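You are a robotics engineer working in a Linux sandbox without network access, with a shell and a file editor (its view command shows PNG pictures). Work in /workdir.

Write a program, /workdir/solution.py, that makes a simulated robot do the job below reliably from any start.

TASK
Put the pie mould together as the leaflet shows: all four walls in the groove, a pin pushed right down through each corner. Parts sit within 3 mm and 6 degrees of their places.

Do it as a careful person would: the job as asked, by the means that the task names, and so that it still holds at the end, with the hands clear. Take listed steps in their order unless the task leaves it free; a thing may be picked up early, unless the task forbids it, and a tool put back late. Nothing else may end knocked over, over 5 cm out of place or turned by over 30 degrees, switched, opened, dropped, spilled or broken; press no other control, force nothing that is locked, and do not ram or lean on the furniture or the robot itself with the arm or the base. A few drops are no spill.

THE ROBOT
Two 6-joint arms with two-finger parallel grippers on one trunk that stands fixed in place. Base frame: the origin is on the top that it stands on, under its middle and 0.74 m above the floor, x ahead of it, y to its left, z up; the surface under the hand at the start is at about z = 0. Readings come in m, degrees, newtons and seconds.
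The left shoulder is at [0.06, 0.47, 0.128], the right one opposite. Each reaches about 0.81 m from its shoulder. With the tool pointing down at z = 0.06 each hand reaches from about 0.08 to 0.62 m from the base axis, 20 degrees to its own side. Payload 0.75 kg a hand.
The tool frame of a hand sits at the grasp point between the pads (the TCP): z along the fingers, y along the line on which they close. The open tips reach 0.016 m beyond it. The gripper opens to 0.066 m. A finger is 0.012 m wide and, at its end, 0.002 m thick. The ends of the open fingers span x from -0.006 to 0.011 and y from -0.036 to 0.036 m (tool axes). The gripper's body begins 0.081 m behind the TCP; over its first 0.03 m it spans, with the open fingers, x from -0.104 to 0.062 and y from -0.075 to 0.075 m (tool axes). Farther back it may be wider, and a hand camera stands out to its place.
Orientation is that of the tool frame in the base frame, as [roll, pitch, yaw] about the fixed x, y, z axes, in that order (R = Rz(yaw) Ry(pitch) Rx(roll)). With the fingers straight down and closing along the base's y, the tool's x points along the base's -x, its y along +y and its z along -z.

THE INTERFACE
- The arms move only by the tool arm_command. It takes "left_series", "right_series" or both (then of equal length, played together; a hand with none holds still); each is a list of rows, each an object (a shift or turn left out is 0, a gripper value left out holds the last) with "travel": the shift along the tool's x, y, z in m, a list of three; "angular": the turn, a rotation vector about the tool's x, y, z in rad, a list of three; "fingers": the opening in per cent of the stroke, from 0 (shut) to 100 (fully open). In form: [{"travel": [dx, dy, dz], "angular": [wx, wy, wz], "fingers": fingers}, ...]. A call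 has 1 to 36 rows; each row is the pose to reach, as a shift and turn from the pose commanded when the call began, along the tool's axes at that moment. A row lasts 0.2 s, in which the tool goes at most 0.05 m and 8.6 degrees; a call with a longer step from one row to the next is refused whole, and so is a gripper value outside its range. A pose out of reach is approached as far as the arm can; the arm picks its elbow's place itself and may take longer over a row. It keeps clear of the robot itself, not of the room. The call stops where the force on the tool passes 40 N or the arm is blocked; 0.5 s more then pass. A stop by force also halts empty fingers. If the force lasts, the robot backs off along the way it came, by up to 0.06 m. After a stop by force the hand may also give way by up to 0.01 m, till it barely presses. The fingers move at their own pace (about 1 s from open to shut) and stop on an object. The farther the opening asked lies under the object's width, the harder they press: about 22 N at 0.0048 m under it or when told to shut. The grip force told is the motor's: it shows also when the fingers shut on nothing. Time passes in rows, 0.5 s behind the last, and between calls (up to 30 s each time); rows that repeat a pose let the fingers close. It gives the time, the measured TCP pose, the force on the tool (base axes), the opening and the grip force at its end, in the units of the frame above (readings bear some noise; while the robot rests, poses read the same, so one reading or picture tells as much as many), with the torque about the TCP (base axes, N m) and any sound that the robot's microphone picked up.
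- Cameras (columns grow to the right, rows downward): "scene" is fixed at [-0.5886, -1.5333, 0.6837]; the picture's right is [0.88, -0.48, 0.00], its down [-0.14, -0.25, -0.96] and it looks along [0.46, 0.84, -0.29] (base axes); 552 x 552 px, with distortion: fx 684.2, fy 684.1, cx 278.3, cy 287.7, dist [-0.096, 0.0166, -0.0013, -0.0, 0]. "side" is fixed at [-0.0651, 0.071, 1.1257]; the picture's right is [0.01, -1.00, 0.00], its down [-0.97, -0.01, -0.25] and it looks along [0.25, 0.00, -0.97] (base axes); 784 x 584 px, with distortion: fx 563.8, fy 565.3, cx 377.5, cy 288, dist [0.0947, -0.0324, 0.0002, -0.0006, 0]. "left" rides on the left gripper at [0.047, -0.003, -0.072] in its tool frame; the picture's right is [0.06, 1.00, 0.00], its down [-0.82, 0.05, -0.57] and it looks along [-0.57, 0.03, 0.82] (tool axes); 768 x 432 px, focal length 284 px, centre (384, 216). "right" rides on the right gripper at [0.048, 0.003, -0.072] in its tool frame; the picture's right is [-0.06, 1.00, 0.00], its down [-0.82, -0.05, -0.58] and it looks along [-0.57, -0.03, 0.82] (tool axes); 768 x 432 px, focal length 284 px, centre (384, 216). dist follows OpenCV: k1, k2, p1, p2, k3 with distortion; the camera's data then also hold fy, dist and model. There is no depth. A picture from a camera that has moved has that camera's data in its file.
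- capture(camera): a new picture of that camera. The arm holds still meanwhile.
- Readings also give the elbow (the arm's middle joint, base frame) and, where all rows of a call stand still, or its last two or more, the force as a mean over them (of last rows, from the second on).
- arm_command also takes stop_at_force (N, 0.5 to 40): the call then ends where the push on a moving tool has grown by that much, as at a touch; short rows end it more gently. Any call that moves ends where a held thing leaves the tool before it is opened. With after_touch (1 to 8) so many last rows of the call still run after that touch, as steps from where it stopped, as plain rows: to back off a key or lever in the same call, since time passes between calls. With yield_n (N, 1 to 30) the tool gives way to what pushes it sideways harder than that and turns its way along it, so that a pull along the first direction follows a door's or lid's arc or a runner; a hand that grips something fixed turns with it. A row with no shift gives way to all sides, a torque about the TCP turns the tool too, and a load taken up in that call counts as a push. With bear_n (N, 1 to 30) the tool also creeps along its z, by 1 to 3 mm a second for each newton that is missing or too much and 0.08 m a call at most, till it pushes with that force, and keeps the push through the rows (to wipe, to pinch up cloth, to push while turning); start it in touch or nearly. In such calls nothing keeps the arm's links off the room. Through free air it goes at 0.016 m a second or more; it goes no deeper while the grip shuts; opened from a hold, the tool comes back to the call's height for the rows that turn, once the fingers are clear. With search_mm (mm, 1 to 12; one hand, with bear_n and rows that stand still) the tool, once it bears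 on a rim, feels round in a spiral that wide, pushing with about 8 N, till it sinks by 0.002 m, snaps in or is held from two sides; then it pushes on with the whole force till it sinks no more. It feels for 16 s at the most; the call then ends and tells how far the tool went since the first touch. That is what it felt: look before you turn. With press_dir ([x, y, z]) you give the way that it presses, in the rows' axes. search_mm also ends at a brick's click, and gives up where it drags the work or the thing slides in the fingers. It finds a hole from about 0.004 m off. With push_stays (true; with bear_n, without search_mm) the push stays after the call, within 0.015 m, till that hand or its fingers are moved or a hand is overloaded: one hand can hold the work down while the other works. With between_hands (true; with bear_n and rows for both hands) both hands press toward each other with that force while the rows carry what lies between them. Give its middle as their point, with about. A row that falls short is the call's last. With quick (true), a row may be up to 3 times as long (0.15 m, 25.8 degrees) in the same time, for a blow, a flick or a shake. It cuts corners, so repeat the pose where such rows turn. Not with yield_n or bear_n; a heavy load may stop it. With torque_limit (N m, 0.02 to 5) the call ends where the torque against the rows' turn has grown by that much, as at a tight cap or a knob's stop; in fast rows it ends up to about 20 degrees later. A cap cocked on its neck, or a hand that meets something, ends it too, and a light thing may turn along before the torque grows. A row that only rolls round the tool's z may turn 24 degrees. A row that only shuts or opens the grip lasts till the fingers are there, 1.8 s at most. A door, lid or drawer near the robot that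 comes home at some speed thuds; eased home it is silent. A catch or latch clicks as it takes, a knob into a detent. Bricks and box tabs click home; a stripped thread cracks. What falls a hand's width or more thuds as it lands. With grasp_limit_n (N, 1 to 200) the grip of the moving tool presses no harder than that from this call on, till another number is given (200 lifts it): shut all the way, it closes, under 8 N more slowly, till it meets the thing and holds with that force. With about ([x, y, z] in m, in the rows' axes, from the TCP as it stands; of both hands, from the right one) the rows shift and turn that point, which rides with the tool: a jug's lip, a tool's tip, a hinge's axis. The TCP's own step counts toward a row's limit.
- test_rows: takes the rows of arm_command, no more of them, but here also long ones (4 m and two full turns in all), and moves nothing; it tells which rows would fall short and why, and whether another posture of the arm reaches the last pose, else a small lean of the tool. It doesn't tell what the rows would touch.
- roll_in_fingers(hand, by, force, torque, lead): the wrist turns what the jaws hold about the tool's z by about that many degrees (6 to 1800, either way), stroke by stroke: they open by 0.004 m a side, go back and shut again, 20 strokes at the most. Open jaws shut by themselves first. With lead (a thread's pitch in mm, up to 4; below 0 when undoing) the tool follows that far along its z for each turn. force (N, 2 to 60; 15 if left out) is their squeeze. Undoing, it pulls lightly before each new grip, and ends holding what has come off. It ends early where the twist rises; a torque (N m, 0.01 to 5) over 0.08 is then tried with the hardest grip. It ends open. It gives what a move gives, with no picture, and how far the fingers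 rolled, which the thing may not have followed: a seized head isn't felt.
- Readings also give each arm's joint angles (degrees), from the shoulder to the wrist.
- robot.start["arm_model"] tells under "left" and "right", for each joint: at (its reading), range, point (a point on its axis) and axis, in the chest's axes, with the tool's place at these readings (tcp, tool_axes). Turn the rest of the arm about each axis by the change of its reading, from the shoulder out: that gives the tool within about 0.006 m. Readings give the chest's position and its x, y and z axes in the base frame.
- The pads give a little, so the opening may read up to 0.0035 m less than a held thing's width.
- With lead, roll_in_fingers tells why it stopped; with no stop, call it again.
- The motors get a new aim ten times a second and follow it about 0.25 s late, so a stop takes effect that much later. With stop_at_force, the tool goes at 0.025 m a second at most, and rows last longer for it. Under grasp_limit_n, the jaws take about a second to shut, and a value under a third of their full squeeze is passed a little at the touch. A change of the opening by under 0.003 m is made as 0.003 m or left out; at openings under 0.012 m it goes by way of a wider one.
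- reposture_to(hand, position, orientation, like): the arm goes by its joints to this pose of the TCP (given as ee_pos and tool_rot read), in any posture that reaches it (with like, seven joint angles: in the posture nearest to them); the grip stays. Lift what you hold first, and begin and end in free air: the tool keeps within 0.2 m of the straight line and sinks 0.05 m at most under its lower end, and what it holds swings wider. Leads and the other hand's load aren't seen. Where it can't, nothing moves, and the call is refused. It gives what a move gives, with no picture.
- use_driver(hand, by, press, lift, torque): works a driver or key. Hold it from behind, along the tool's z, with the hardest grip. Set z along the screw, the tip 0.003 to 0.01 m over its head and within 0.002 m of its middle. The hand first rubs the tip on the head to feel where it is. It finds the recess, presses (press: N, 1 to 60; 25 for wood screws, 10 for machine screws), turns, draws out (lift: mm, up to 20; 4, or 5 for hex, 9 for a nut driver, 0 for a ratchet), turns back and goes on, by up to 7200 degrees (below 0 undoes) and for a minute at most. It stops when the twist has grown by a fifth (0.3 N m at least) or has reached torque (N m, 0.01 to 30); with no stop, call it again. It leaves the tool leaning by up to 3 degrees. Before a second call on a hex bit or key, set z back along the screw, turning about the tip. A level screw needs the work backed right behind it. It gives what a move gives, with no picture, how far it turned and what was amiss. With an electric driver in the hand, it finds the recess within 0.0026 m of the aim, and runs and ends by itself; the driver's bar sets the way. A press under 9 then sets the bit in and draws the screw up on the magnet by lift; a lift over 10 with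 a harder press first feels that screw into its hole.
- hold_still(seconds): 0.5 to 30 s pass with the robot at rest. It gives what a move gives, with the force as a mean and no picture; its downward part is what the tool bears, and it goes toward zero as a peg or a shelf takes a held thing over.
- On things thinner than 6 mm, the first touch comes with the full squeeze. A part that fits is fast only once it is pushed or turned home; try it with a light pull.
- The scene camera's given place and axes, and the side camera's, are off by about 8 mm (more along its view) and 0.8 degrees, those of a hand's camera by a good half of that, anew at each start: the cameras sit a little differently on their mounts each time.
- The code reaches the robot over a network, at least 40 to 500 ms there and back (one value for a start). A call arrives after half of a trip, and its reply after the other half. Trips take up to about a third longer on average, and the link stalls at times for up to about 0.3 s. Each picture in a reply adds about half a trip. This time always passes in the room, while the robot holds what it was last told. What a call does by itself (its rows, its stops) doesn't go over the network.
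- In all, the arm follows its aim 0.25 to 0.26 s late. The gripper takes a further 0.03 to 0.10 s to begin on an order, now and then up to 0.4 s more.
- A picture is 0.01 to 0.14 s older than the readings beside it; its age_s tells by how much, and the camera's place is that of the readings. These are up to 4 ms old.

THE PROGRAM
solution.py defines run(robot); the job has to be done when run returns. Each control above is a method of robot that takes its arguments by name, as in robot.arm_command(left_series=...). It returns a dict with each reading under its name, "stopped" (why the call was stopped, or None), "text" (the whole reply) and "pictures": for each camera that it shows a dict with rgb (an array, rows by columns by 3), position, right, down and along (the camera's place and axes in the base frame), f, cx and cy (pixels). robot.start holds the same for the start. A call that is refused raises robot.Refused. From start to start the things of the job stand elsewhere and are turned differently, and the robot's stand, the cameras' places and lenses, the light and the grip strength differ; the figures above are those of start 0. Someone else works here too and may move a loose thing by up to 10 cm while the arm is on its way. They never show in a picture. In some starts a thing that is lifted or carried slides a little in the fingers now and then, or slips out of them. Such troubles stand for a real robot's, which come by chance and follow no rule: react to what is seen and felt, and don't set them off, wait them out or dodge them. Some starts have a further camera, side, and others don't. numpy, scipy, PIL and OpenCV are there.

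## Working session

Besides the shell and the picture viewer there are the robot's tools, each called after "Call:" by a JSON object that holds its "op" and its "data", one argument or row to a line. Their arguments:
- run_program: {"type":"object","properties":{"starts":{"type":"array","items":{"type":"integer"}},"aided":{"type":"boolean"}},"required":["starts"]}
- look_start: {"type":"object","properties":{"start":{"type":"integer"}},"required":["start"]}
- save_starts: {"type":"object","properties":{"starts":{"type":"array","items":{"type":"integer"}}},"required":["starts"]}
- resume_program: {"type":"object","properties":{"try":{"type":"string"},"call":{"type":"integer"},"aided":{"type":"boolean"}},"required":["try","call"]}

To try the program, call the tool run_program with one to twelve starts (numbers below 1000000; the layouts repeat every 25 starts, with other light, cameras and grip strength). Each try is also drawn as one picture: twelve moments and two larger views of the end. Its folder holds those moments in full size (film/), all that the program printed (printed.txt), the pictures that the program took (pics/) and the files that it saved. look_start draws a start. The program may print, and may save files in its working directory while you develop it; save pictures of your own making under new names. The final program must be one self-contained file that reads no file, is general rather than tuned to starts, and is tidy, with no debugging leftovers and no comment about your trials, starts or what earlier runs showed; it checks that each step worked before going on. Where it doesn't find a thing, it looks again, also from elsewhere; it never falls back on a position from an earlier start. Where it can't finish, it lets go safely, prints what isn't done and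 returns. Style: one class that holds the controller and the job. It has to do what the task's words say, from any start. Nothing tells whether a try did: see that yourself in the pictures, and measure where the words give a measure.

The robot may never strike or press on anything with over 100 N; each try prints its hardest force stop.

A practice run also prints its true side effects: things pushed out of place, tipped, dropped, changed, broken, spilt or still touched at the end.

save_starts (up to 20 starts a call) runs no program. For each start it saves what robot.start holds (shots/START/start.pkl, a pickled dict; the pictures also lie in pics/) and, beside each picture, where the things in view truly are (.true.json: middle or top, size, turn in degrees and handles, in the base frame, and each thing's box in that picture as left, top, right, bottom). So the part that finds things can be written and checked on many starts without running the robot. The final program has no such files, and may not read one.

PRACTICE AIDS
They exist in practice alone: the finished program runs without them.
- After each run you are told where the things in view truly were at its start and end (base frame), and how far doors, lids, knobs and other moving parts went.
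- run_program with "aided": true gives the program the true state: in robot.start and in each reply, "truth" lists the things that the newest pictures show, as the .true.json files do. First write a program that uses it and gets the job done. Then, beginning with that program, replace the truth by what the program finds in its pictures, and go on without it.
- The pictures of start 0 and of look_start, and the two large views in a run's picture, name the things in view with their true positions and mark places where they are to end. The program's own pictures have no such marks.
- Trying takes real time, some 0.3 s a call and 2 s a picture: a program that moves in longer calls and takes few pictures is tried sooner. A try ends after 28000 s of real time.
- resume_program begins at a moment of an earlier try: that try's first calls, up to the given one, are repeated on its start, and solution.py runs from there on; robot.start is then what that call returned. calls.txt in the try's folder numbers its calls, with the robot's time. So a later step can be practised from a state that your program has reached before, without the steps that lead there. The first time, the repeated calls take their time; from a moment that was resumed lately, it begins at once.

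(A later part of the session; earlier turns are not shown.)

View /tmp/m.png

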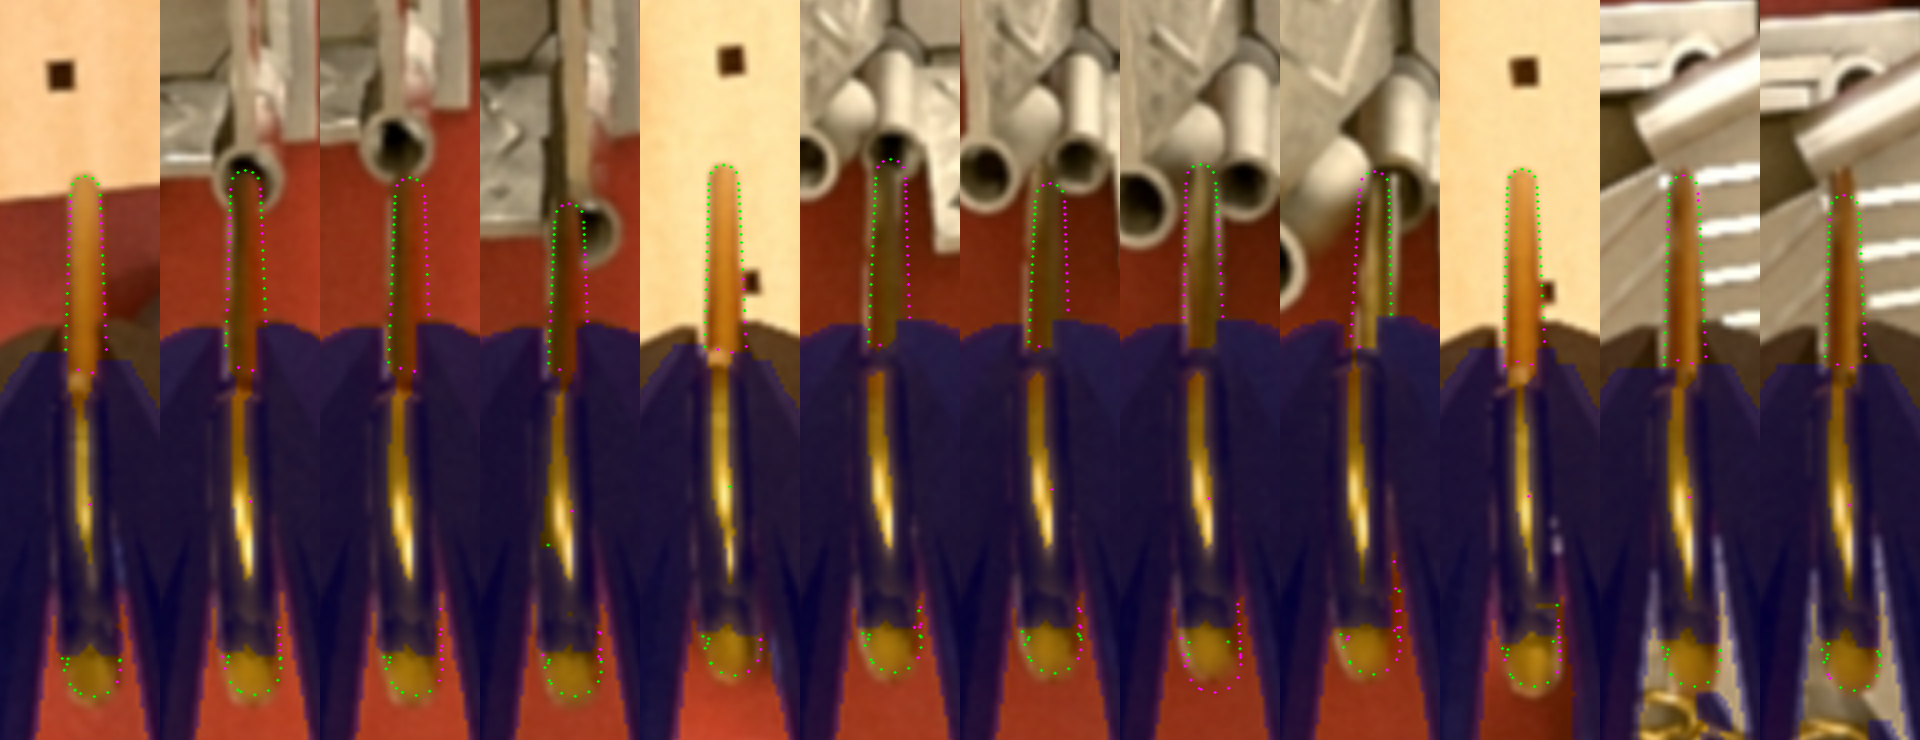

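```bash
cd /workdir; grep -n -A34 'o23 r pin 0' runs/017_start0/printed.txt | grep -v 'short\|long' | cut -c1-150; grep -A30 'o45 r pin 2' runs/017_start0/printed.txt | grep -v 'short\|long' | cut -c1-150
```

```text
111:  o23 r pin 0 m 0.33 n 29 |x| 0.4 d [-1.49 -0.19 -0.28 -0.12  0.68 -0.02] sd [3.19 0.42 1.74 0.32 1.83 0.96] 0.2s
112-truth corner pin [([0.038, -0.099, 0.166], -97.0, 2), ([0.035, -0.145, 0.058], -95.0, 2), ([0.031, -0.19, 0.058], -95.0, 2), ([0.027, -0.237, 0.05
113-    f r 7 err [-1.1  0.9  1.6  0.2  0.3  0.5] dq [-0.06  0.06 -0.35  0.33  0.26 -0.58] [0.6 2.4 1.2] 0.0031 
114-    f r 13 err [ 0.1 -1.2 -7.6 -1.   0.2 -0.4] dq [ 0.02  0.21  1.2  -0.15 -0.41  0.33] [-1.1 -2.2 -1. ] 0.0031 
115-    f r 3 err [ 0.8  2.6  5.1  1.  -0.2 -0.1] dq [-0.05  0.16 -1.4   0.12  0.19  0.1 ] [-0.4  0.3 -2. ] 0.0031 
116-    f r 3 err [-0.1 -1.6 10.8  0.9 -0.2  0. ] dq [-0.06 -1.74  1.15  0.03 -0.33 -0.08] [-0.8 -2.4 -0.7] 0.0031 
117-    f r 3 err [-0.4 -1.4 -3.3 -0.6  0.2  0.1] dq [-0.01  0.37 -0.04  0.    0.33 -0.11] [-0.6 -1.5  0.3] 0.0031 
118-    f r 3 err [-0.7 -1.2  5.3  0.2 -0.2  0.1] dq [ 0.07  0.19 -1.51 -0.05  1.06 -0.  ] [ 0.2  0.4 -0.1] 0.0031 
119-  o24 r base m 0.58 n 74 |x| 1.7 d [ 6.02  0.2  -1.26  0.1  -1.14  0.17] sd [0.37 0.44 1.04 0.44 0.42 0.37] 0.2s
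124-  o24 r pin 0 m 0.26 n 31 |x| 0.4 d [-0.79  0.04 -0.32  0.04  0.42 -0.03] sd [2.85 0.36 1.63 0.26 1.74 0.93] 0.1s
125-REL pin 0 [-4.44 -0.44 99.85  0.05  1.05 -0.16]
126-    f r 3 err [ 2.2 10.  12.1  2.5 -0.5 -0.1] dq [-0.04  1.29 -4.79  0.26  0.97  0.16] [2.3 5.7 0.6] 0.0031 
127-    f r 3 err [ 0.8 10.2 12.7  2.9 -0.7  0. ] dq [ 0.13 -0.05 -2.36  0.19 -0.54  0.12] [2.4 6.3 1.2] 0.0031 
128-    f r 3 err [-0.2 -1.5 -4.5 -0.7  0.1  0. ] dq [ 0.04  0.24  0.44 -0.13  0.01 -0.04] [-2.1 -4.7 -2.1] 0.0031 
129-    f r 3 err [ 1.7  3.   8.1  1.1 -0.3  0. ] dq [-0.09  0.27 -2.13  0.03  0.69 -0.08] [0.2 0.8 0.4] 0.0031 
130-    f r 3 err [ 0.1 -0.  10.2  0.7 -0.2  0. ] dq [-0.04  0.03 -2.11  0.09  1.36  0.03] [-0.5 -3.1 -2. ] 0.0031 
131-  o25 r base m 0.69 n 64 |x| 1.2 d [-2.08 -0.86 -0.11 -0.08  0.47  0.09] sd [0.3  0.42 0.96 0.35 0.35 0.34] 0.2s
136-  o25 r pin 0 m 0.24 n 32 |x| 0.5 d [-0.68 -0.02 -0.26  0.03  0.35 -0.01] sd [2.98 0.38 1.64 0.27 1.77 0.93] 0.2s
137-REL pin 0 [ 1.1   0.67 95.49  0.45 -1.4  -0.14]
138-    f r 3 err [ 0.6 -0.3 -4.8 -0.5  0.1 -0.1] dq [-0.04  0.56 -0.08 -0.06  0.06  0.09] [-1.9 -5.2 -2. ] 0.0031 
139-    f r 3 err [ 0.7 -0.7 -5.9 -0.6  0.3 -0.2] dq [-0.15  0.57  0.14  0.1  -0.01  0.12] [-0.7 -1.8 -1.4] 0.0031 
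140-    f r 3 err [-0.1  3.6  4.9  1.1 -0.4  0.2] dq [ 0.16 -0.23 -0.57 -0.07 -0.34 -0.04] [2.4 4.6 2. ] 0.0031 
141-    f r 3 err [-0.7 -0.  -6.7 -0.4  0.1  0.2] dq [ 0.08 -0.24  1.81 -0.03 -1.14 -0.17] [0.7 2.3 1.3] 0.0031 
142-    f r 3 err [-1.2 -7.3 -5.4 -2.   0.4  0.1] dq [-0.03  0.49  0.2  -0.12  1.35 -0.1 ] [-2.2 -5.3 -1.5] 0.0031 
143-    f r 9 err [ 0.5 -1.2 15.7  1.4 -0.4 -0.2] dq [-0.08 -2.15  0.86 -0.02 -0.24  0.1 ] [-0.1  2.6 12.5] 0.0031 
144-  o26 r base m 0.71 n 61 |x| 0.5 d [-0.21  0.4  -0.59  0.14  0.06  0.02] sd [0.3  0.39 0.87 0.36 0.37 0.32] 0.2s
145-  o26 r pin 0 m 0.24 n 32 |x| 0.4 d [-0.68  0.03 -0.39  0.06  0.4  -0.02] sd [2.9  0.37 1.61 0.26 1.75 0.93] 0.1s
  o45 r pin 2 m 0.52 n 33 |x| 0.9 d [-3.11  0.68 -0.19  0.47  1.23  0.01] sd [2.5  0.26 1.64 0.24 1.65 0.95] 0.2s
truth corner pin [([0.197, 0.064, 0.014], 21.0, 79), ([0.274, 0.018, 0.055], -124.0, 11), ([0.027, -0.19, 0.166], -97.0, 3), ([0.026, -0.237, 0.058], 
    f r 7 err [-1.  -1.6  0.1 -0.2  0.4  0.2] dq [-0.21 -0.08  0.09  0.35  0.27 -0.4 ] [-1.2 -1.6 -2.6] 0.0031 
    f r 6 err [-0.4 -0.6 -1.9 -0.3 -0.5  0.1] dq [ 0.44  0.1   0.21 -0.51 -0.12  0.35] [ 0.4 -3.3 -1.6] 0.0031 
    f r 3 err [ 0.6  1.4  1.7  0.1 -0.  -0.4] dq [-0.07  0.16 -0.52 -0.    0.26  0.36] [-0.2 -1.  -1.3] 0.0031 
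    f r 3 err [ 0.2 -0.5  1.3 -0.   0.3  0.2] dq [-0.27  0.   -0.24  0.3   0.36 -0.44] [ 0.2  1.8 -0.3] 0.0031 
  o46 r base m 0.44 n 103 |x| 0.4 d [-0.46 -1.15 -0.05 -0.13  0.08 -0.29] sd [0.2  0.38 0.97 0.4  0.33 0.23] 0.3s
  o46 r pin 2 m 0.51 n 32 |x| 0.6 d [-0.93 -0.05 -0.47 -0.08  0.47 -0.08] sd [2.22 0.2  1.54 0.17 1.53 0.92] 0.1s
REL pin 2 [ 0.68  0.12 95.76  0.41 -0.3   0.36]
    f r 3 err [ 0.   0.7 -1.6  0.1  0.2  0.3] dq [-0.16  0.14  0.15  0.22 -0.31 -0.46] [0.1 1.1 1. ] 0.0031 
    f r 3 err [ 0.   0.   0.6 -0.2 -0.1 -0.2] dq [ 0.1   0.12 -0.28 -0.14  0.29  0.36] [-0.2 -0.7 -1.8] 0.0031 
  o47 r base m 0.43 n 92 |x| 0.3 d [-0.01 -0.19 -0.13 -0.04  0.07 -0.02] sd [0.2  0.49 0.86 0.42 0.32 0.23] 0.4s
  o47 r pin 2 m 0.50 n 29 |x| 0.4 d [-0.78 -0.   -0.27 -0.01  0.41 -0.1 ] sd [2.07 0.18 1.47 0.15 1.46 0.9 ] 0.1s
REL pin 2 [ 0.72 -0.02 84.45 -0.15 -0.44 -0.32]
    f r 3 err [ 0.1  1.4  0.4  0.3  0.2 -0.5] dq [-0.17 -0.   -0.05  0.25 -0.21  0.26] [-1.3 -1.4 -0.8] 0.0031 
    f r 3 err [ 0.4  1.2  0.3  0.2 -0.  -0.1] dq [-0.04  0.   -0.08  0.01 -0.16  0.  ] [-0.1 -0.9 -0.7] 0.0031 
    f r 3 err [-0.1 -1.  -0.1 -0.3 -0.1  0.3] dq [ 0.11  0.11 -0.12 -0.16  0.33 -0.11] [0.3 0.9 0.2] 0.0031 
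    f r 3 err [ 0.3 -1.2 -0.  -0.1  0.2 -0.1] dq [-0.21 -0.1   0.15  0.19  0.09 -0.16] [-0.2  3.4 -0.7] 0.0031 
    f r 3 err [ 0.4 -0.1 -0.9 -0.2 -0.2 -0.2] dq [ 0.12  0.12 -0.   -0.25 -0.01  0.39] [ 0.3 -2.6 -1.5] 0.0031 
    f r 10 err [ 0.2  0.   1.4 -0.  -0.   0.3] dq [ 0.02  0.03 -0.3  -0.07  0.34 -0.22] [-0.4  0.3  0.6] 0.0031 
  o48 r base m 0.43 n 106 |x| 0.5 d [-0.32 -0.73  0.2  -0.11  0.01 -0.06] sd [0.19 0.36 0.74 0.45 0.31 0.2 ] 0.4s
  o48 r pin 2 m 0.57 n 24 |x| 0.4 d [-0.64  0.02 -0.28 -0.01  0.33 -0.08] sd [1.96 0.17 1.4  0.14 1.41 0.87] 0.1s
REL pin 2 [ 1.11  0.27 60.96  0.   -0.32  0.22]
```

```bash
cd /workdir; ls; ls src tools; wc -l src/* tools/*.py
```

```text
pics
runs
shots
solution.py
src
start0
tools
view
src:
a_geom.py
b_shapes.py
c_vision.py
d_arm.py
e_core.py

tools:
__pycache__
crop.py
dv.py
exp1.py
exp2.py
lay.py
log.sh
m1.py
m2.py
m3.py
meas.py
mont.py
t1.py
t2.py
t3.py
t4.py
t5.py
t6.py
t7.py
t8.py
xl2.py
xl3.py
xl4.py
xlib.py
   57 src/a_geom.py
  148 src/b_shapes.py
  173 src/c_vision.py
   43 src/d_arm.py
  199 src/e_core.py
    9 tools/crop.py
   21 tools/dv.py
   47 tools/exp1.py
   43 tools/exp2.py
   24 tools/lay.py
   20 tools/m1.py
   13 tools/m2.py
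   31 tools/m3.py
   71 tools/meas.py
   14 tools/mont.py
   14 tools/t1.py
   43 tools/t2.py
   45 tools/t3.py
    9 tools/t4.py
   11 tools/t5.py
    6 tools/t6.py
   11 tools/t7.py
   24 tools/t8.py
   25 tools/xl2.py
   32 tools/xl3.py
   41 tools/xl4.py
   46 tools/xlib.py
 1220 total
```

```bash
cd /workdir; cat src/a_geom.py src/b_shapes.py src/c_vision.py
```

```text
import math
from types import SimpleNamespace

import cv2
import numpy as np
from scipy.spatial.transform import Rotation

MM = 0.001
DEG = math.pi / 180
X, Y, Z = np.eye(3)
inv = np.linalg.inv
norm = np.linalg.norm


# ---------------------------------------------------------------- rigid motions

def turn(vector):
    return cv2.Rodrigues(np.asarray(vector, float))[0]


def turn_vector(rotation):
    return Rotation.from_matrix(rotation).as_rotvec()


def frame(position=(0, 0, 0), rotation=np.eye(3)):
    pose = np.eye(4)
    pose[:3, :3], pose[:3, 3] = rotation, position
    return pose


def level(x, y, z=0.0, yaw=0.0):
    return frame((x, y, z), turn(Z * yaw))


def motion(six):
    return frame(six[:3], turn(six[3:]))


def six_of(pose):
    return np.r_[pose[:3, 3], turn_vector(pose[:3, :3])]


def carry(pose, points):
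    return np.asarray(points) @ pose[:3, :3].T + pose[:3, 3]


def yaw_of(pose):
    return math.atan2(pose[1, 0], pose[0, 0])


def wrap(angle, period=2 * math.pi):
    return (angle + period / 2) % period - period / 2


def spread(shift, angle):
    """Standard deviations of a motion, from millimetres and degrees."""
    return np.r_[np.broadcast_to(shift, 3) * MM, np.broadcast_to(angle, 3) * DEG]


# ---------------------------------------------------------------- the parts, in millimetres

CORNER_X, CORNER_Y = 92.0, 37.0
GROOVE_FLOOR, BASE_TOP = 4.0, 14.0
WALL_HEIGHT, KNUCKLE_JOINT, KNUCKLE_RADIUS, MOUTH_RADIUS = 80.0, 45.0, 5.5, 4.25
RACK_TOP, RACK_SLOT = 12.0, 30.0
BLOCK_TOP, BLOCK_FLOOR, BLOCK_HOLES = 36.0, 6.0, (-67.5, -22.5, 22.5, 67.5)
PIN_POINT, PIN_SHAFT, PIN_EYE, EYE_RADIUS = 5.5, 78.0, 92.0, 12.0

# What an edge looks like from its inner side: less red than the table, lighter, darker, yellower, or just different.
SOLID, LIGHT, DARK, BRASS, ANY = range(5)
CHANNELS = np.array([(-0.6, 1.3, 0), (0, 0.5, 0.5), (-0.5, -0.3, -0.2), (0.3, 0.6, -1.2)], np.float32)


def edge(start, end, inward, kind, weight=1.0, step=3.0):
    """Samples of a straight edge, as rows of point, tangent, inward direction, kind and weight."""
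    start, end = np.array(start, float), np.array(end, float)
    count = max(1, round(norm(end - start) / step))
    points = start + np.outer((np.arange(count) + 0.5) / count, end - start)
    rest = np.r_[(end - start) / norm(end - start), inward, kind, weight]
    return np.c_[points * MM, np.tile(rest, (count, 1))]


def circle(centre, radius, kind, weight=1.0, count=14):
    angle = np.arange(count) * 2 * math.pi / count
    out = np.c_[np.cos(angle), np.sin(angle), 0 * angle]
    return np.c_[(centre + radius * out) * MM, np.cross(Z, out), -out, np.tile((kind, weight), (count, 1))]


def oblong(half_x, half_y, z, kind, weight=1.0, gap=0.0, centre=(0, 0), step=3.0):
    """The four edges of a level rectangle, stopping short of the corners by gap."""
    mid = np.r_[centre, z]
    return np.vstack([edge(mid + s * a * u - (b - gap) * v, mid + s * a * u + (b - gap) * v, -s * u, kind, weight, step)
                      for a, b, u, v in ((half_x, half_y, X, Y), (half_y, half_x, Y, X)) for s in (1, -1)])


def shape(edges=(), boxes=(), blocks=(), rods=(), eye=False):
    """Fixed edges; boxes that hide what lies behind them; blocks, rods and a pin's eye, which show their outline."""
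    return SimpleNamespace(edges=np.vstack([np.zeros((0, 11)), *edges]), blocks=blocks, rods=rods, eye=eye,
                           boxes=np.array([*boxes, *blocks], float).reshape(-1, 2, 3) * MM)


def base_shape():
    x, y, z = CORNER_X, CORNER_Y, BASE_TOP
    edges = [oblong(106, 51, GROOVE_FLOOR, SOLID), oblong(x - 3.9, y - 3.9, z, ANY, 0.6, 6),
             oblong(x + 8.2, y + 8.2, z, ANY, 0.3, 14, step=4)]
    for sx in (1, -1):
        for sy in (1, -1):
            edges.append(circle((sx * x, sy * y, z), MOUTH_RADIUS, DARK))
    return shape(edges, [((-x - 8, -y - 8, 0), (x + 8, y + 8, z - 0.3))])


def wall_shape(half, low, high):
    """A wall standing on the middle of its lower edge, with a knuckle from low to high at each end."""
    end, top = half - 6.5, WALL_HEIGHT
    edges, rods, boxes = [], [], [((-end, -1.3, 0.3), (end, 1.3, top - 0.3))]
    for s in (1, -1):
        edges += [edge((-end, s * 1.5, top), (end, s * 1.5, top), -s * Y, ANY),
                  circle((s * half, 0, high), KNUCKLE_RADIUS, ANY, 0.8),
                  circle((s * half, 0, high), MOUTH_RADIUS, DARK, 1.2)]
        if high < top:
            edges.append(edge((s * end, -1.5, top), (s * end, 1.5, top), -s * X, ANY, 1.5, 1.5))
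        bare = (high + 3, top) if high < top else (11, low - 3)
        edges.append(edge((s * end, 0, bare[0]), (s * end, 0, bare[1]), -s * X, ANY, 0.15))
        rods.append((s * half, low, high, KNUCKLE_RADIUS, ANY, 0.3))
        boxes.append(((s * half - 4.2, -4.2, low), (s * half + 4.2, 4.2, high - 0.3)))
    edges.append(edge((2 - end, 0, 0), (end - 2, 0, 0), Z, ANY, 0.3))
    return shape(edges, boxes, rods=rods)


def rack_shape(half, rail):
    rails = [((-rail, y + a, RACK_TOP), (rail, y + b, 28.5)) for y in (RACK_SLOT, -RACK_SLOT) for a, b in ((-9, -2), (2, 9))]
    return shape(boxes=rails, blocks=[((-half, -60, 0), (half, 60, RACK_TOP))])


def block_shape():
    holes = [oblong(3.2, 3.2, BLOCK_TOP, DARK, 0.6, 0.6, (x, 0), 2.5) for x in BLOCK_HOLES]
    return shape(holes, blocks=[((-90, -30, 0), (90, 30, BLOCK_TOP))])


def pin_shape():
    """A pin standing on its point, its eye in the x-z plane."""
    boxes = [((-1.3, -1.3, 8), (1.3, 1.3, PIN_SHAFT)), ((-3.7, -3.7, PIN_SHAFT + 0.3), (3.7, 3.7, PIN_SHAFT + 2.5)),
             ((-11, -1.2, PIN_EYE - 4), (-9, 1.2, PIN_EYE + 4)), ((9, -1.2, PIN_EYE - 4), (11, 1.2, PIN_EYE + 4))]
    return shape([circle((0, 0, PIN_SHAFT + 1.5), 5.0, BRASS, 0.6, 12)], boxes,
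                 rods=[(0, PIN_POINT, PIN_SHAFT, 2.0, BRASS, 1.0)], eye=True)


def finger_shape():
    """The outline of the fully open fingers as the hand's own camera sees it, in the tool frame."""
    lines = (((7.4, 33.05, 14.7), (-0.6, 33.05, 14.8), Y, 2.5, 1.0), ((-2.9, 33.5, 10.2), (-19.7, 38.05, -37.5), Y, 1.0, 2.5),
             ((9.0, 36.0, 12.6), (16.35, 50.5, -22.7), -X, 1.0, 2.0))
    return shape([edge(np.multiply(a, side), np.multiply(b, side), inward * side, DARK, weight, step)
                  for a, b, inward, weight, step in lines for side in ((1, 1, 1), (1, -1, 1))])


SHAPES = {'fingers': finger_shape(), 'base': base_shape(), 'narrow rack': rack_shape(43, 28.3), 'wide rack': rack_shape(95, 80),
          'pin block': block_shape(), 'short wall': wall_shape(CORNER_Y, 10.5, KNUCKLE_JOINT),
          'long wall': wall_shape(CORNER_X, KNUCKLE_JOINT + 0.5, WALL_HEIGHT), 'pin': pin_shape()}


def cap(centre, way, eye, weight):
    """The half circle in which a brass rod that runs that way is seen to end."""
    side = np.cross(way, eye - centre)
    ahead = np.cross(eye - centre, side)
    angle = np.radians([-60, -30, 0, 30, 60])[:, None]
    out = np.cos(angle) * ahead / norm(ahead) + np.sin(angle) * side / norm(side)
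    tangent = np.cross(out, eye - centre) / norm(eye - centre)
    return np.c_[(centre + 2 * out) * MM, tangent, -out, np.tile((BRASS, weight), (5, 1))]


def outline(model, eye):
    """All edge samples of a shape for a camera at eye, given in the shape's frame."""
    rows, eye = [model.edges], eye / MM
    for corners in np.array(model.blocks, float).reshape(-1, 2, 3):
        facing = np.array([eye < corners[0], eye > corners[1]])
        for axis in range(3):
            a, b = (axis + 1) % 3, (axis + 2) % 3
            for i in (0, 1):
                for j in (0, 1):
                    if facing[i, a] != facing[j, b]:
                        ends = corners.copy()
                        ends[:, a], ends[:, b] = corners[i, a], corners[j, b]
                        rows.append(edge(*ends, corners.mean(0) - ends.mean(0), SOLID))
    for x, low, high, radius, kind, weight in model.rods:
        toward = (eye - x * X) * (1, 1, 0)
        side = np.cross(Z, toward) / max(norm(toward), 1e-6)
        for s in (1, -1):
            foot = x * X + s * radius * side
            rows.append(edge(foot + low * Z, foot + high * Z, -s * side, kind, weight))
    if model.eye:
        angle = np.radians(np.arange(-55, 236, 12))
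        out = np.c_[np.cos(angle), 0 * angle, np.sin(angle)]
        core, tangent = PIN_EYE * Z + (EYE_RADIUS - 2) * out, np.cross(Y, out)
        side = np.cross(tangent, eye - core)
        side /= norm(side, axis=1)[:, None]
        for s in (1, -1):
            rows.append(np.c_[(core + 2 * s * side) * MM, tangent, -s * side, np.tile((BRASS, 0.7), (len(core), 1))])
        rows.append(cap(PIN_POINT * Z, -Z, eye, 3.0))
        span = eye[[0, 2]] - (0, PIN_EYE)
        if abs(eye[1]) < 0.2 * norm(span):
            for s in (1, -1):
                angle = math.atan2(span[1], span[0]) + s * math.acos(min(1, (EYE_RADIUS - 2) / norm(span)))
                out = np.array([math.cos(angle), 0, math.sin(angle)])
                rows.append(cap(PIN_EYE * Z + (EYE_RADIUS - 2) * out, out, eye, 1.0))
    return np.vstack(rows)


# ---------------------------------------------------------------- fitting shapes to pictures

EDGE_TRUST = 1.5


def make_view(picture):
    """A picture made ready for measuring: undistorted, with the dark arms and fingers masked."""
    rgb, f = np.ascontiguousarray(picture['rgb'][..., :3], np.uint8), picture['f']
    focal, centre = np.array([f, picture.get('fy', f)]), np.array([picture['cx'], picture['cy']]) - 0.5
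    if picture.get('dist') is not None:
        matrix = np.array([[focal[0], 0, centre[0]], [0, focal[1], centre[1]], [0, 0, 1]])
        rgb = cv2.undistort(rgb, matrix, np.array(picture['dist'], float))
    image = cv2.GaussianBlur(rgb.astype(np.float32), (0, 0), 0.6)
    peak = image.max(2)
    dark = (peak < 0.33 * np.percentile(peak, 80)).astype(np.uint8)
    _, patch, sizes, _ = cv2.connectedComponentsWithStats(cv2.morphologyEx(dark, cv2.MORPH_OPEN, np.ones((13, 13), np.uint8)))
    bulk = ((sizes[patch, cv2.CC_STAT_AREA] > 2500) & (patch > 0)).astype(np.uint8)
    dark &= cv2.dilate(bulk, np.ones((21, 21), np.uint8))
    axes = Rotation.from_matrix(np.array([picture['right'], picture['down'], picture['along']], float).T).as_matrix()
    return SimpleNamespace(image=image, focal=focal, centre=centre, pose=frame(picture['position'], axes), maps=None,
                           dark=dark, blocked=cv2.dilate(dark, np.ones((5, 5), np.uint8)))


def pixels(view, points):
    return points[..., :2] / np.maximum(points[..., 2:], 1e-3) * view.focal + view.centre


def rays(view, uv):
    uv = np.asarray(uv, float)
    return np.concatenate([(uv - view.centre) / view.focal, np.ones(uv.shape[:-1] + (1,))], -1)


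def sample(image, uv):
    uv = uv.astype(np.float32)
    return cv2.remap(image, uv[..., 0], uv[..., 1], cv2.INTER_LINEAR, borderMode=cv2.BORDER_REPLICATE)


def in_sight(view, uv, margin=3):
    height, width = view.blocked.shape
    inside = ((uv > margin) & (uv < (width - 1 - margin, height - 1 - margin))).all(-1)
    at = np.clip(np.rint(uv), 0, (width - 1, height - 1)).astype(int)
    return inside & (view.blocked[at[..., 1], at[..., 0]] == 0)


def hidden(points, scene):
    """Which points (camera frame) lie behind a box of the scene, a list of (name, pose in the camera frame)."""
    result = np.zeros(len(points), bool)
    for name, pose in scene:
        boxes, back = SHAPES[name].boxes, inv(pose)
        way = points @ back[:3, :3].T + 1e-12
        reach = (boxes[None] - back[:3, 3]) / way[:, None, None]
        enter, leave = reach.min(2).max(2), reach.max(2).min(2)
        result |= ((enter < leave) & (leave > 0) & (enter < 1 - 0.7 * MM / norm(points, axis=1)[:, None])).any(1)
    return result


def samples_of(view, pose, members, others):
    """The unhidden edge samples of members, a list of (name, pose within pose), and how they move with pose."""
    placed = [(name, pose @ within) for name, within in members]
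    rows = []
    for name, at in placed:
        row = outline(SHAPES[name], inv(at)[:3, 3])
        rows.append(np.c_[carry(at, row[:, :3]), row[:, 3:6] @ at[:3, :3].T, row[:, 6:9] @ at[:3, :3].T, row[:, 9:]])
    rows = np.vstack(rows)
    rows = rows[(rows[:, 2] > 0.02) & (np.abs(pixels(view, rows[:, :3]) - view.centre) < view.centre + 40).all(1)]
    rows = rows[~hidden(rows[:, :3], placed + others)]
    points = rows[:, :3]
    lens = (np.eye(3)[:2] - (points[:, :2] / points[:, 2:])[..., None] * Z) * view.focal[:, None] / points[:, 2:, None]
    along, inward = np.einsum('nkc,nc->nk', lens, rows[:, 3:6]), np.einsum('nkc,nc->nk', lens, rows[:, 6:9])
    length = norm(along, axis=1) + 1e-9
    normal = along[:, ::-1] * (1, -1) / length[:, None]
    normal *= np.where((normal * inward).sum(1) < 0, -1, 1)[:, None]
    shift = lens @ pose[:3, :3]
    return SimpleNamespace(uv=pixels(view, points), normal=normal, kind=rows[:, 9].astype(int),
                           weight=rows[:, 10] * np.clip(length * MM, 0.1, 1.0),
                           slope=np.concatenate([shift, np.cross(carry(inv(pose), points)[:, None], shift)], 2))


def contrast(step, kind):
    """How much a colour step across an edge (samples, places, 3) looks like that kind of edge."""
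    signed = np.einsum('npc,nc->np', step, CHANNELS[np.minimum(kind, BRASS)])
    return np.where((kind == ANY)[:, None], norm(step, axis=2) * 0.6, signed)


def find_edges(view, found, reach):
    """For each sample the offset along its normal to the likeliest edge, and that edge's clearness from 0 to 1."""
    if not len(found.uv):
        return np.zeros(0), np.zeros(0)
    places = np.arange(-reach - 1.5, reach + 1.51, 0.5)
    line = found.uv[:, None] + places[None, :, None] * found.normal[:, None]
    along = found.normal[:, None, ::-1] * (1, -1)
    profile = (sample(view.image, line - along) + sample(view.image, line) + sample(view.image, line + along)) / 3
    response, places = contrast(profile[:, 2:] - profile[:, :-2], found.kind), places[1:-1]
    before, middle, after = response[:, :-2], response[:, 1:-1], response[:, 2:]
    clear = np.where((middle >= before) & (middle > after) & in_sight(view, line[:, 2:-2]),
                     np.clip((middle - 2) / (np.abs(middle) + 6), 0, 1), 0)
    best = (clear * np.exp(-(places[1:-1] / reach) ** 2)).argmax(1)
    a, b, c = (values[np.arange(len(best)), best] for values in (before, middle, after))
    offset = places[1:-1][best] + 0.5 * np.clip(0.5 * (a - c) / np.minimum(a - 2 * b + c, -1e-6), -0.5, 0.5)
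    return offset, clear[np.arange(len(best)), best]


def edge_maps(view):
    """Half-size maps of how near each kind of edge lies, for 12 directions and three degrees of blur."""
    if view.maps is None:
        free = (1 - view.blocked).astype(np.float32)
        slopes = [[cv2.Sobel(view.image @ channel, -1, dx, 1 - dx, scale=1 / 8) * free for dx in (1, 0)]
                  for channel in CHANNELS]
        maps = np.array([[cv2.dilate(gx * math.cos(a) + gy * math.sin(a), np.ones((2, 2), np.uint8), anchor=(0, 0))[::2, ::2]
                          for a in np.arange(12) * math.pi / 6] for gx, gy in slopes])
        maps = np.clip((maps - 2) / (np.abs(maps) + 8), 0, 1)
        either = maps[:BRASS].max(0)
        maps = np.array([*maps, np.maximum(either, np.roll(either, 6, 0))])
        maps = (maps * 255).astype(np.uint8).reshape(60, *maps.shape[2:])
        view.maps = [np.array([np.maximum(cv2.blur(cv2.dilate(m, np.ones((size, size), np.uint8)), (size, size)),
                                          view.blocked[::2, ::2] * 70) for m in maps]) for size in (5, 3, 1)]
    return view.maps


def rough_guesses(view, found, root, count):
    """The best few distinct motions, in units of the prior, from a random search over it."""
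    random = np.random.default_rng(0)
    pick = random.random(len(found.uv)) * len(found.uv) < 260
    slope, weight = found.slope[pick] @ root, found.weight[pick]
    flat = slope.reshape(-1, 6)
    layer = found.kind[pick] * 12 + np.rint(np.arctan2(*found.normal[pick].T[::-1]) * 6 / math.pi).astype(int) % 12
    power, modes = np.linalg.eigh(flat.T @ flat / len(flat))
    swarm = random.normal(size=(5000, 6))
    swarm[0] = 0
    for blur, jitter in ((0, 4.0), (0, 2.5), (1, 1.5), (1, 1.0), (2, 0.0)):
        maps = edge_maps(view)[blur]
        limit = np.array(maps.shape[:0:-1]) - 1
        at = np.clip(np.rint((found.uv[pick] + np.tensordot(swarm, slope, (1, 2))) / 2 - 0.25), 0, limit).astype(np.int32)
        inside = ((at > 0) & (at < limit)).all(2)
        score = np.where(inside, maps[layer, at[..., 1], at[..., 0]], 70) @ weight / 255 - 0.7 * (swarm ** 2).sum(1)
        swarm = swarm[np.argsort(-score)[:80]]
        if jitter:
            step = np.minimum(jitter / np.sqrt(np.maximum(power, 1e-9)), 0.5)
            swarm = np.r_[swarm, np.repeat(swarm, 20, 0) + (random.normal(size=(1600, 6)) * step) @ modes.T * 0.7]
    chosen = []
    for guess in swarm:
        if len(chosen) < count and all(np.sqrt(np.mean((flat @ (guess - other)) ** 2)) > 1.5 for other in chosen):
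            chosen.append(guess)
    return chosen


def polish(view, pose, members, others, root, x, reaches):
    """Robust least squares on the distances between sampled and seen edges."""
    for reach in reaches:
        found = samples_of(view, pose @ motion(root @ x), members, others)
        offset, clear = find_edges(view, found, reach)
        rows, step = np.einsum('nkp,nk->np', found.slope, found.normal) @ root, 0 * x
        for _ in range(6):
            trust = clear * found.weight / (1 + ((offset - rows @ step) / (0.3 * reach)) ** 2) * EDGE_TRUST / reach
            firmness = rows.T @ (rows * trust[:, None]) + np.eye(6)
            step = np.linalg.solve(firmness, rows.T @ (trust * offset) - x)
        x = x + step
    visible = found.weight * in_sight(view, found.uv)
    seen = visible.sum()
    match = (visible * clear * np.exp(-((offset - rows @ step) / 1.1) ** 2)).sum() / max(seen, 1e-6)
    return SimpleNamespace(x=x, pose=pose @ motion(root @ x), cover=root @ inv(firmness) @ root.T, seen=seen, match=match,
                           score=(match - 0.25) * seen - 1.5 * x @ x)


def fit(view, pose, members, others, cover):
    """Where a rigid group lies that is expected at pose (camera frame), give or take a motion of covariance cover."""
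    root = np.linalg.cholesky(cover + 1e-12 * np.eye(6))
    found = samples_of(view, pose, members, others)
    starts = [np.zeros(6)] + (rough_guesses(view, found, root, 3) if len(found.uv) else [])
    best = max((polish(view, pose, members, others, root, x, (4, 3, 2)) for x in starts), key=lambda result: result.score)
    return polish(view, pose, members, others, root, best.x, (2, 1.5, 1.5))
```

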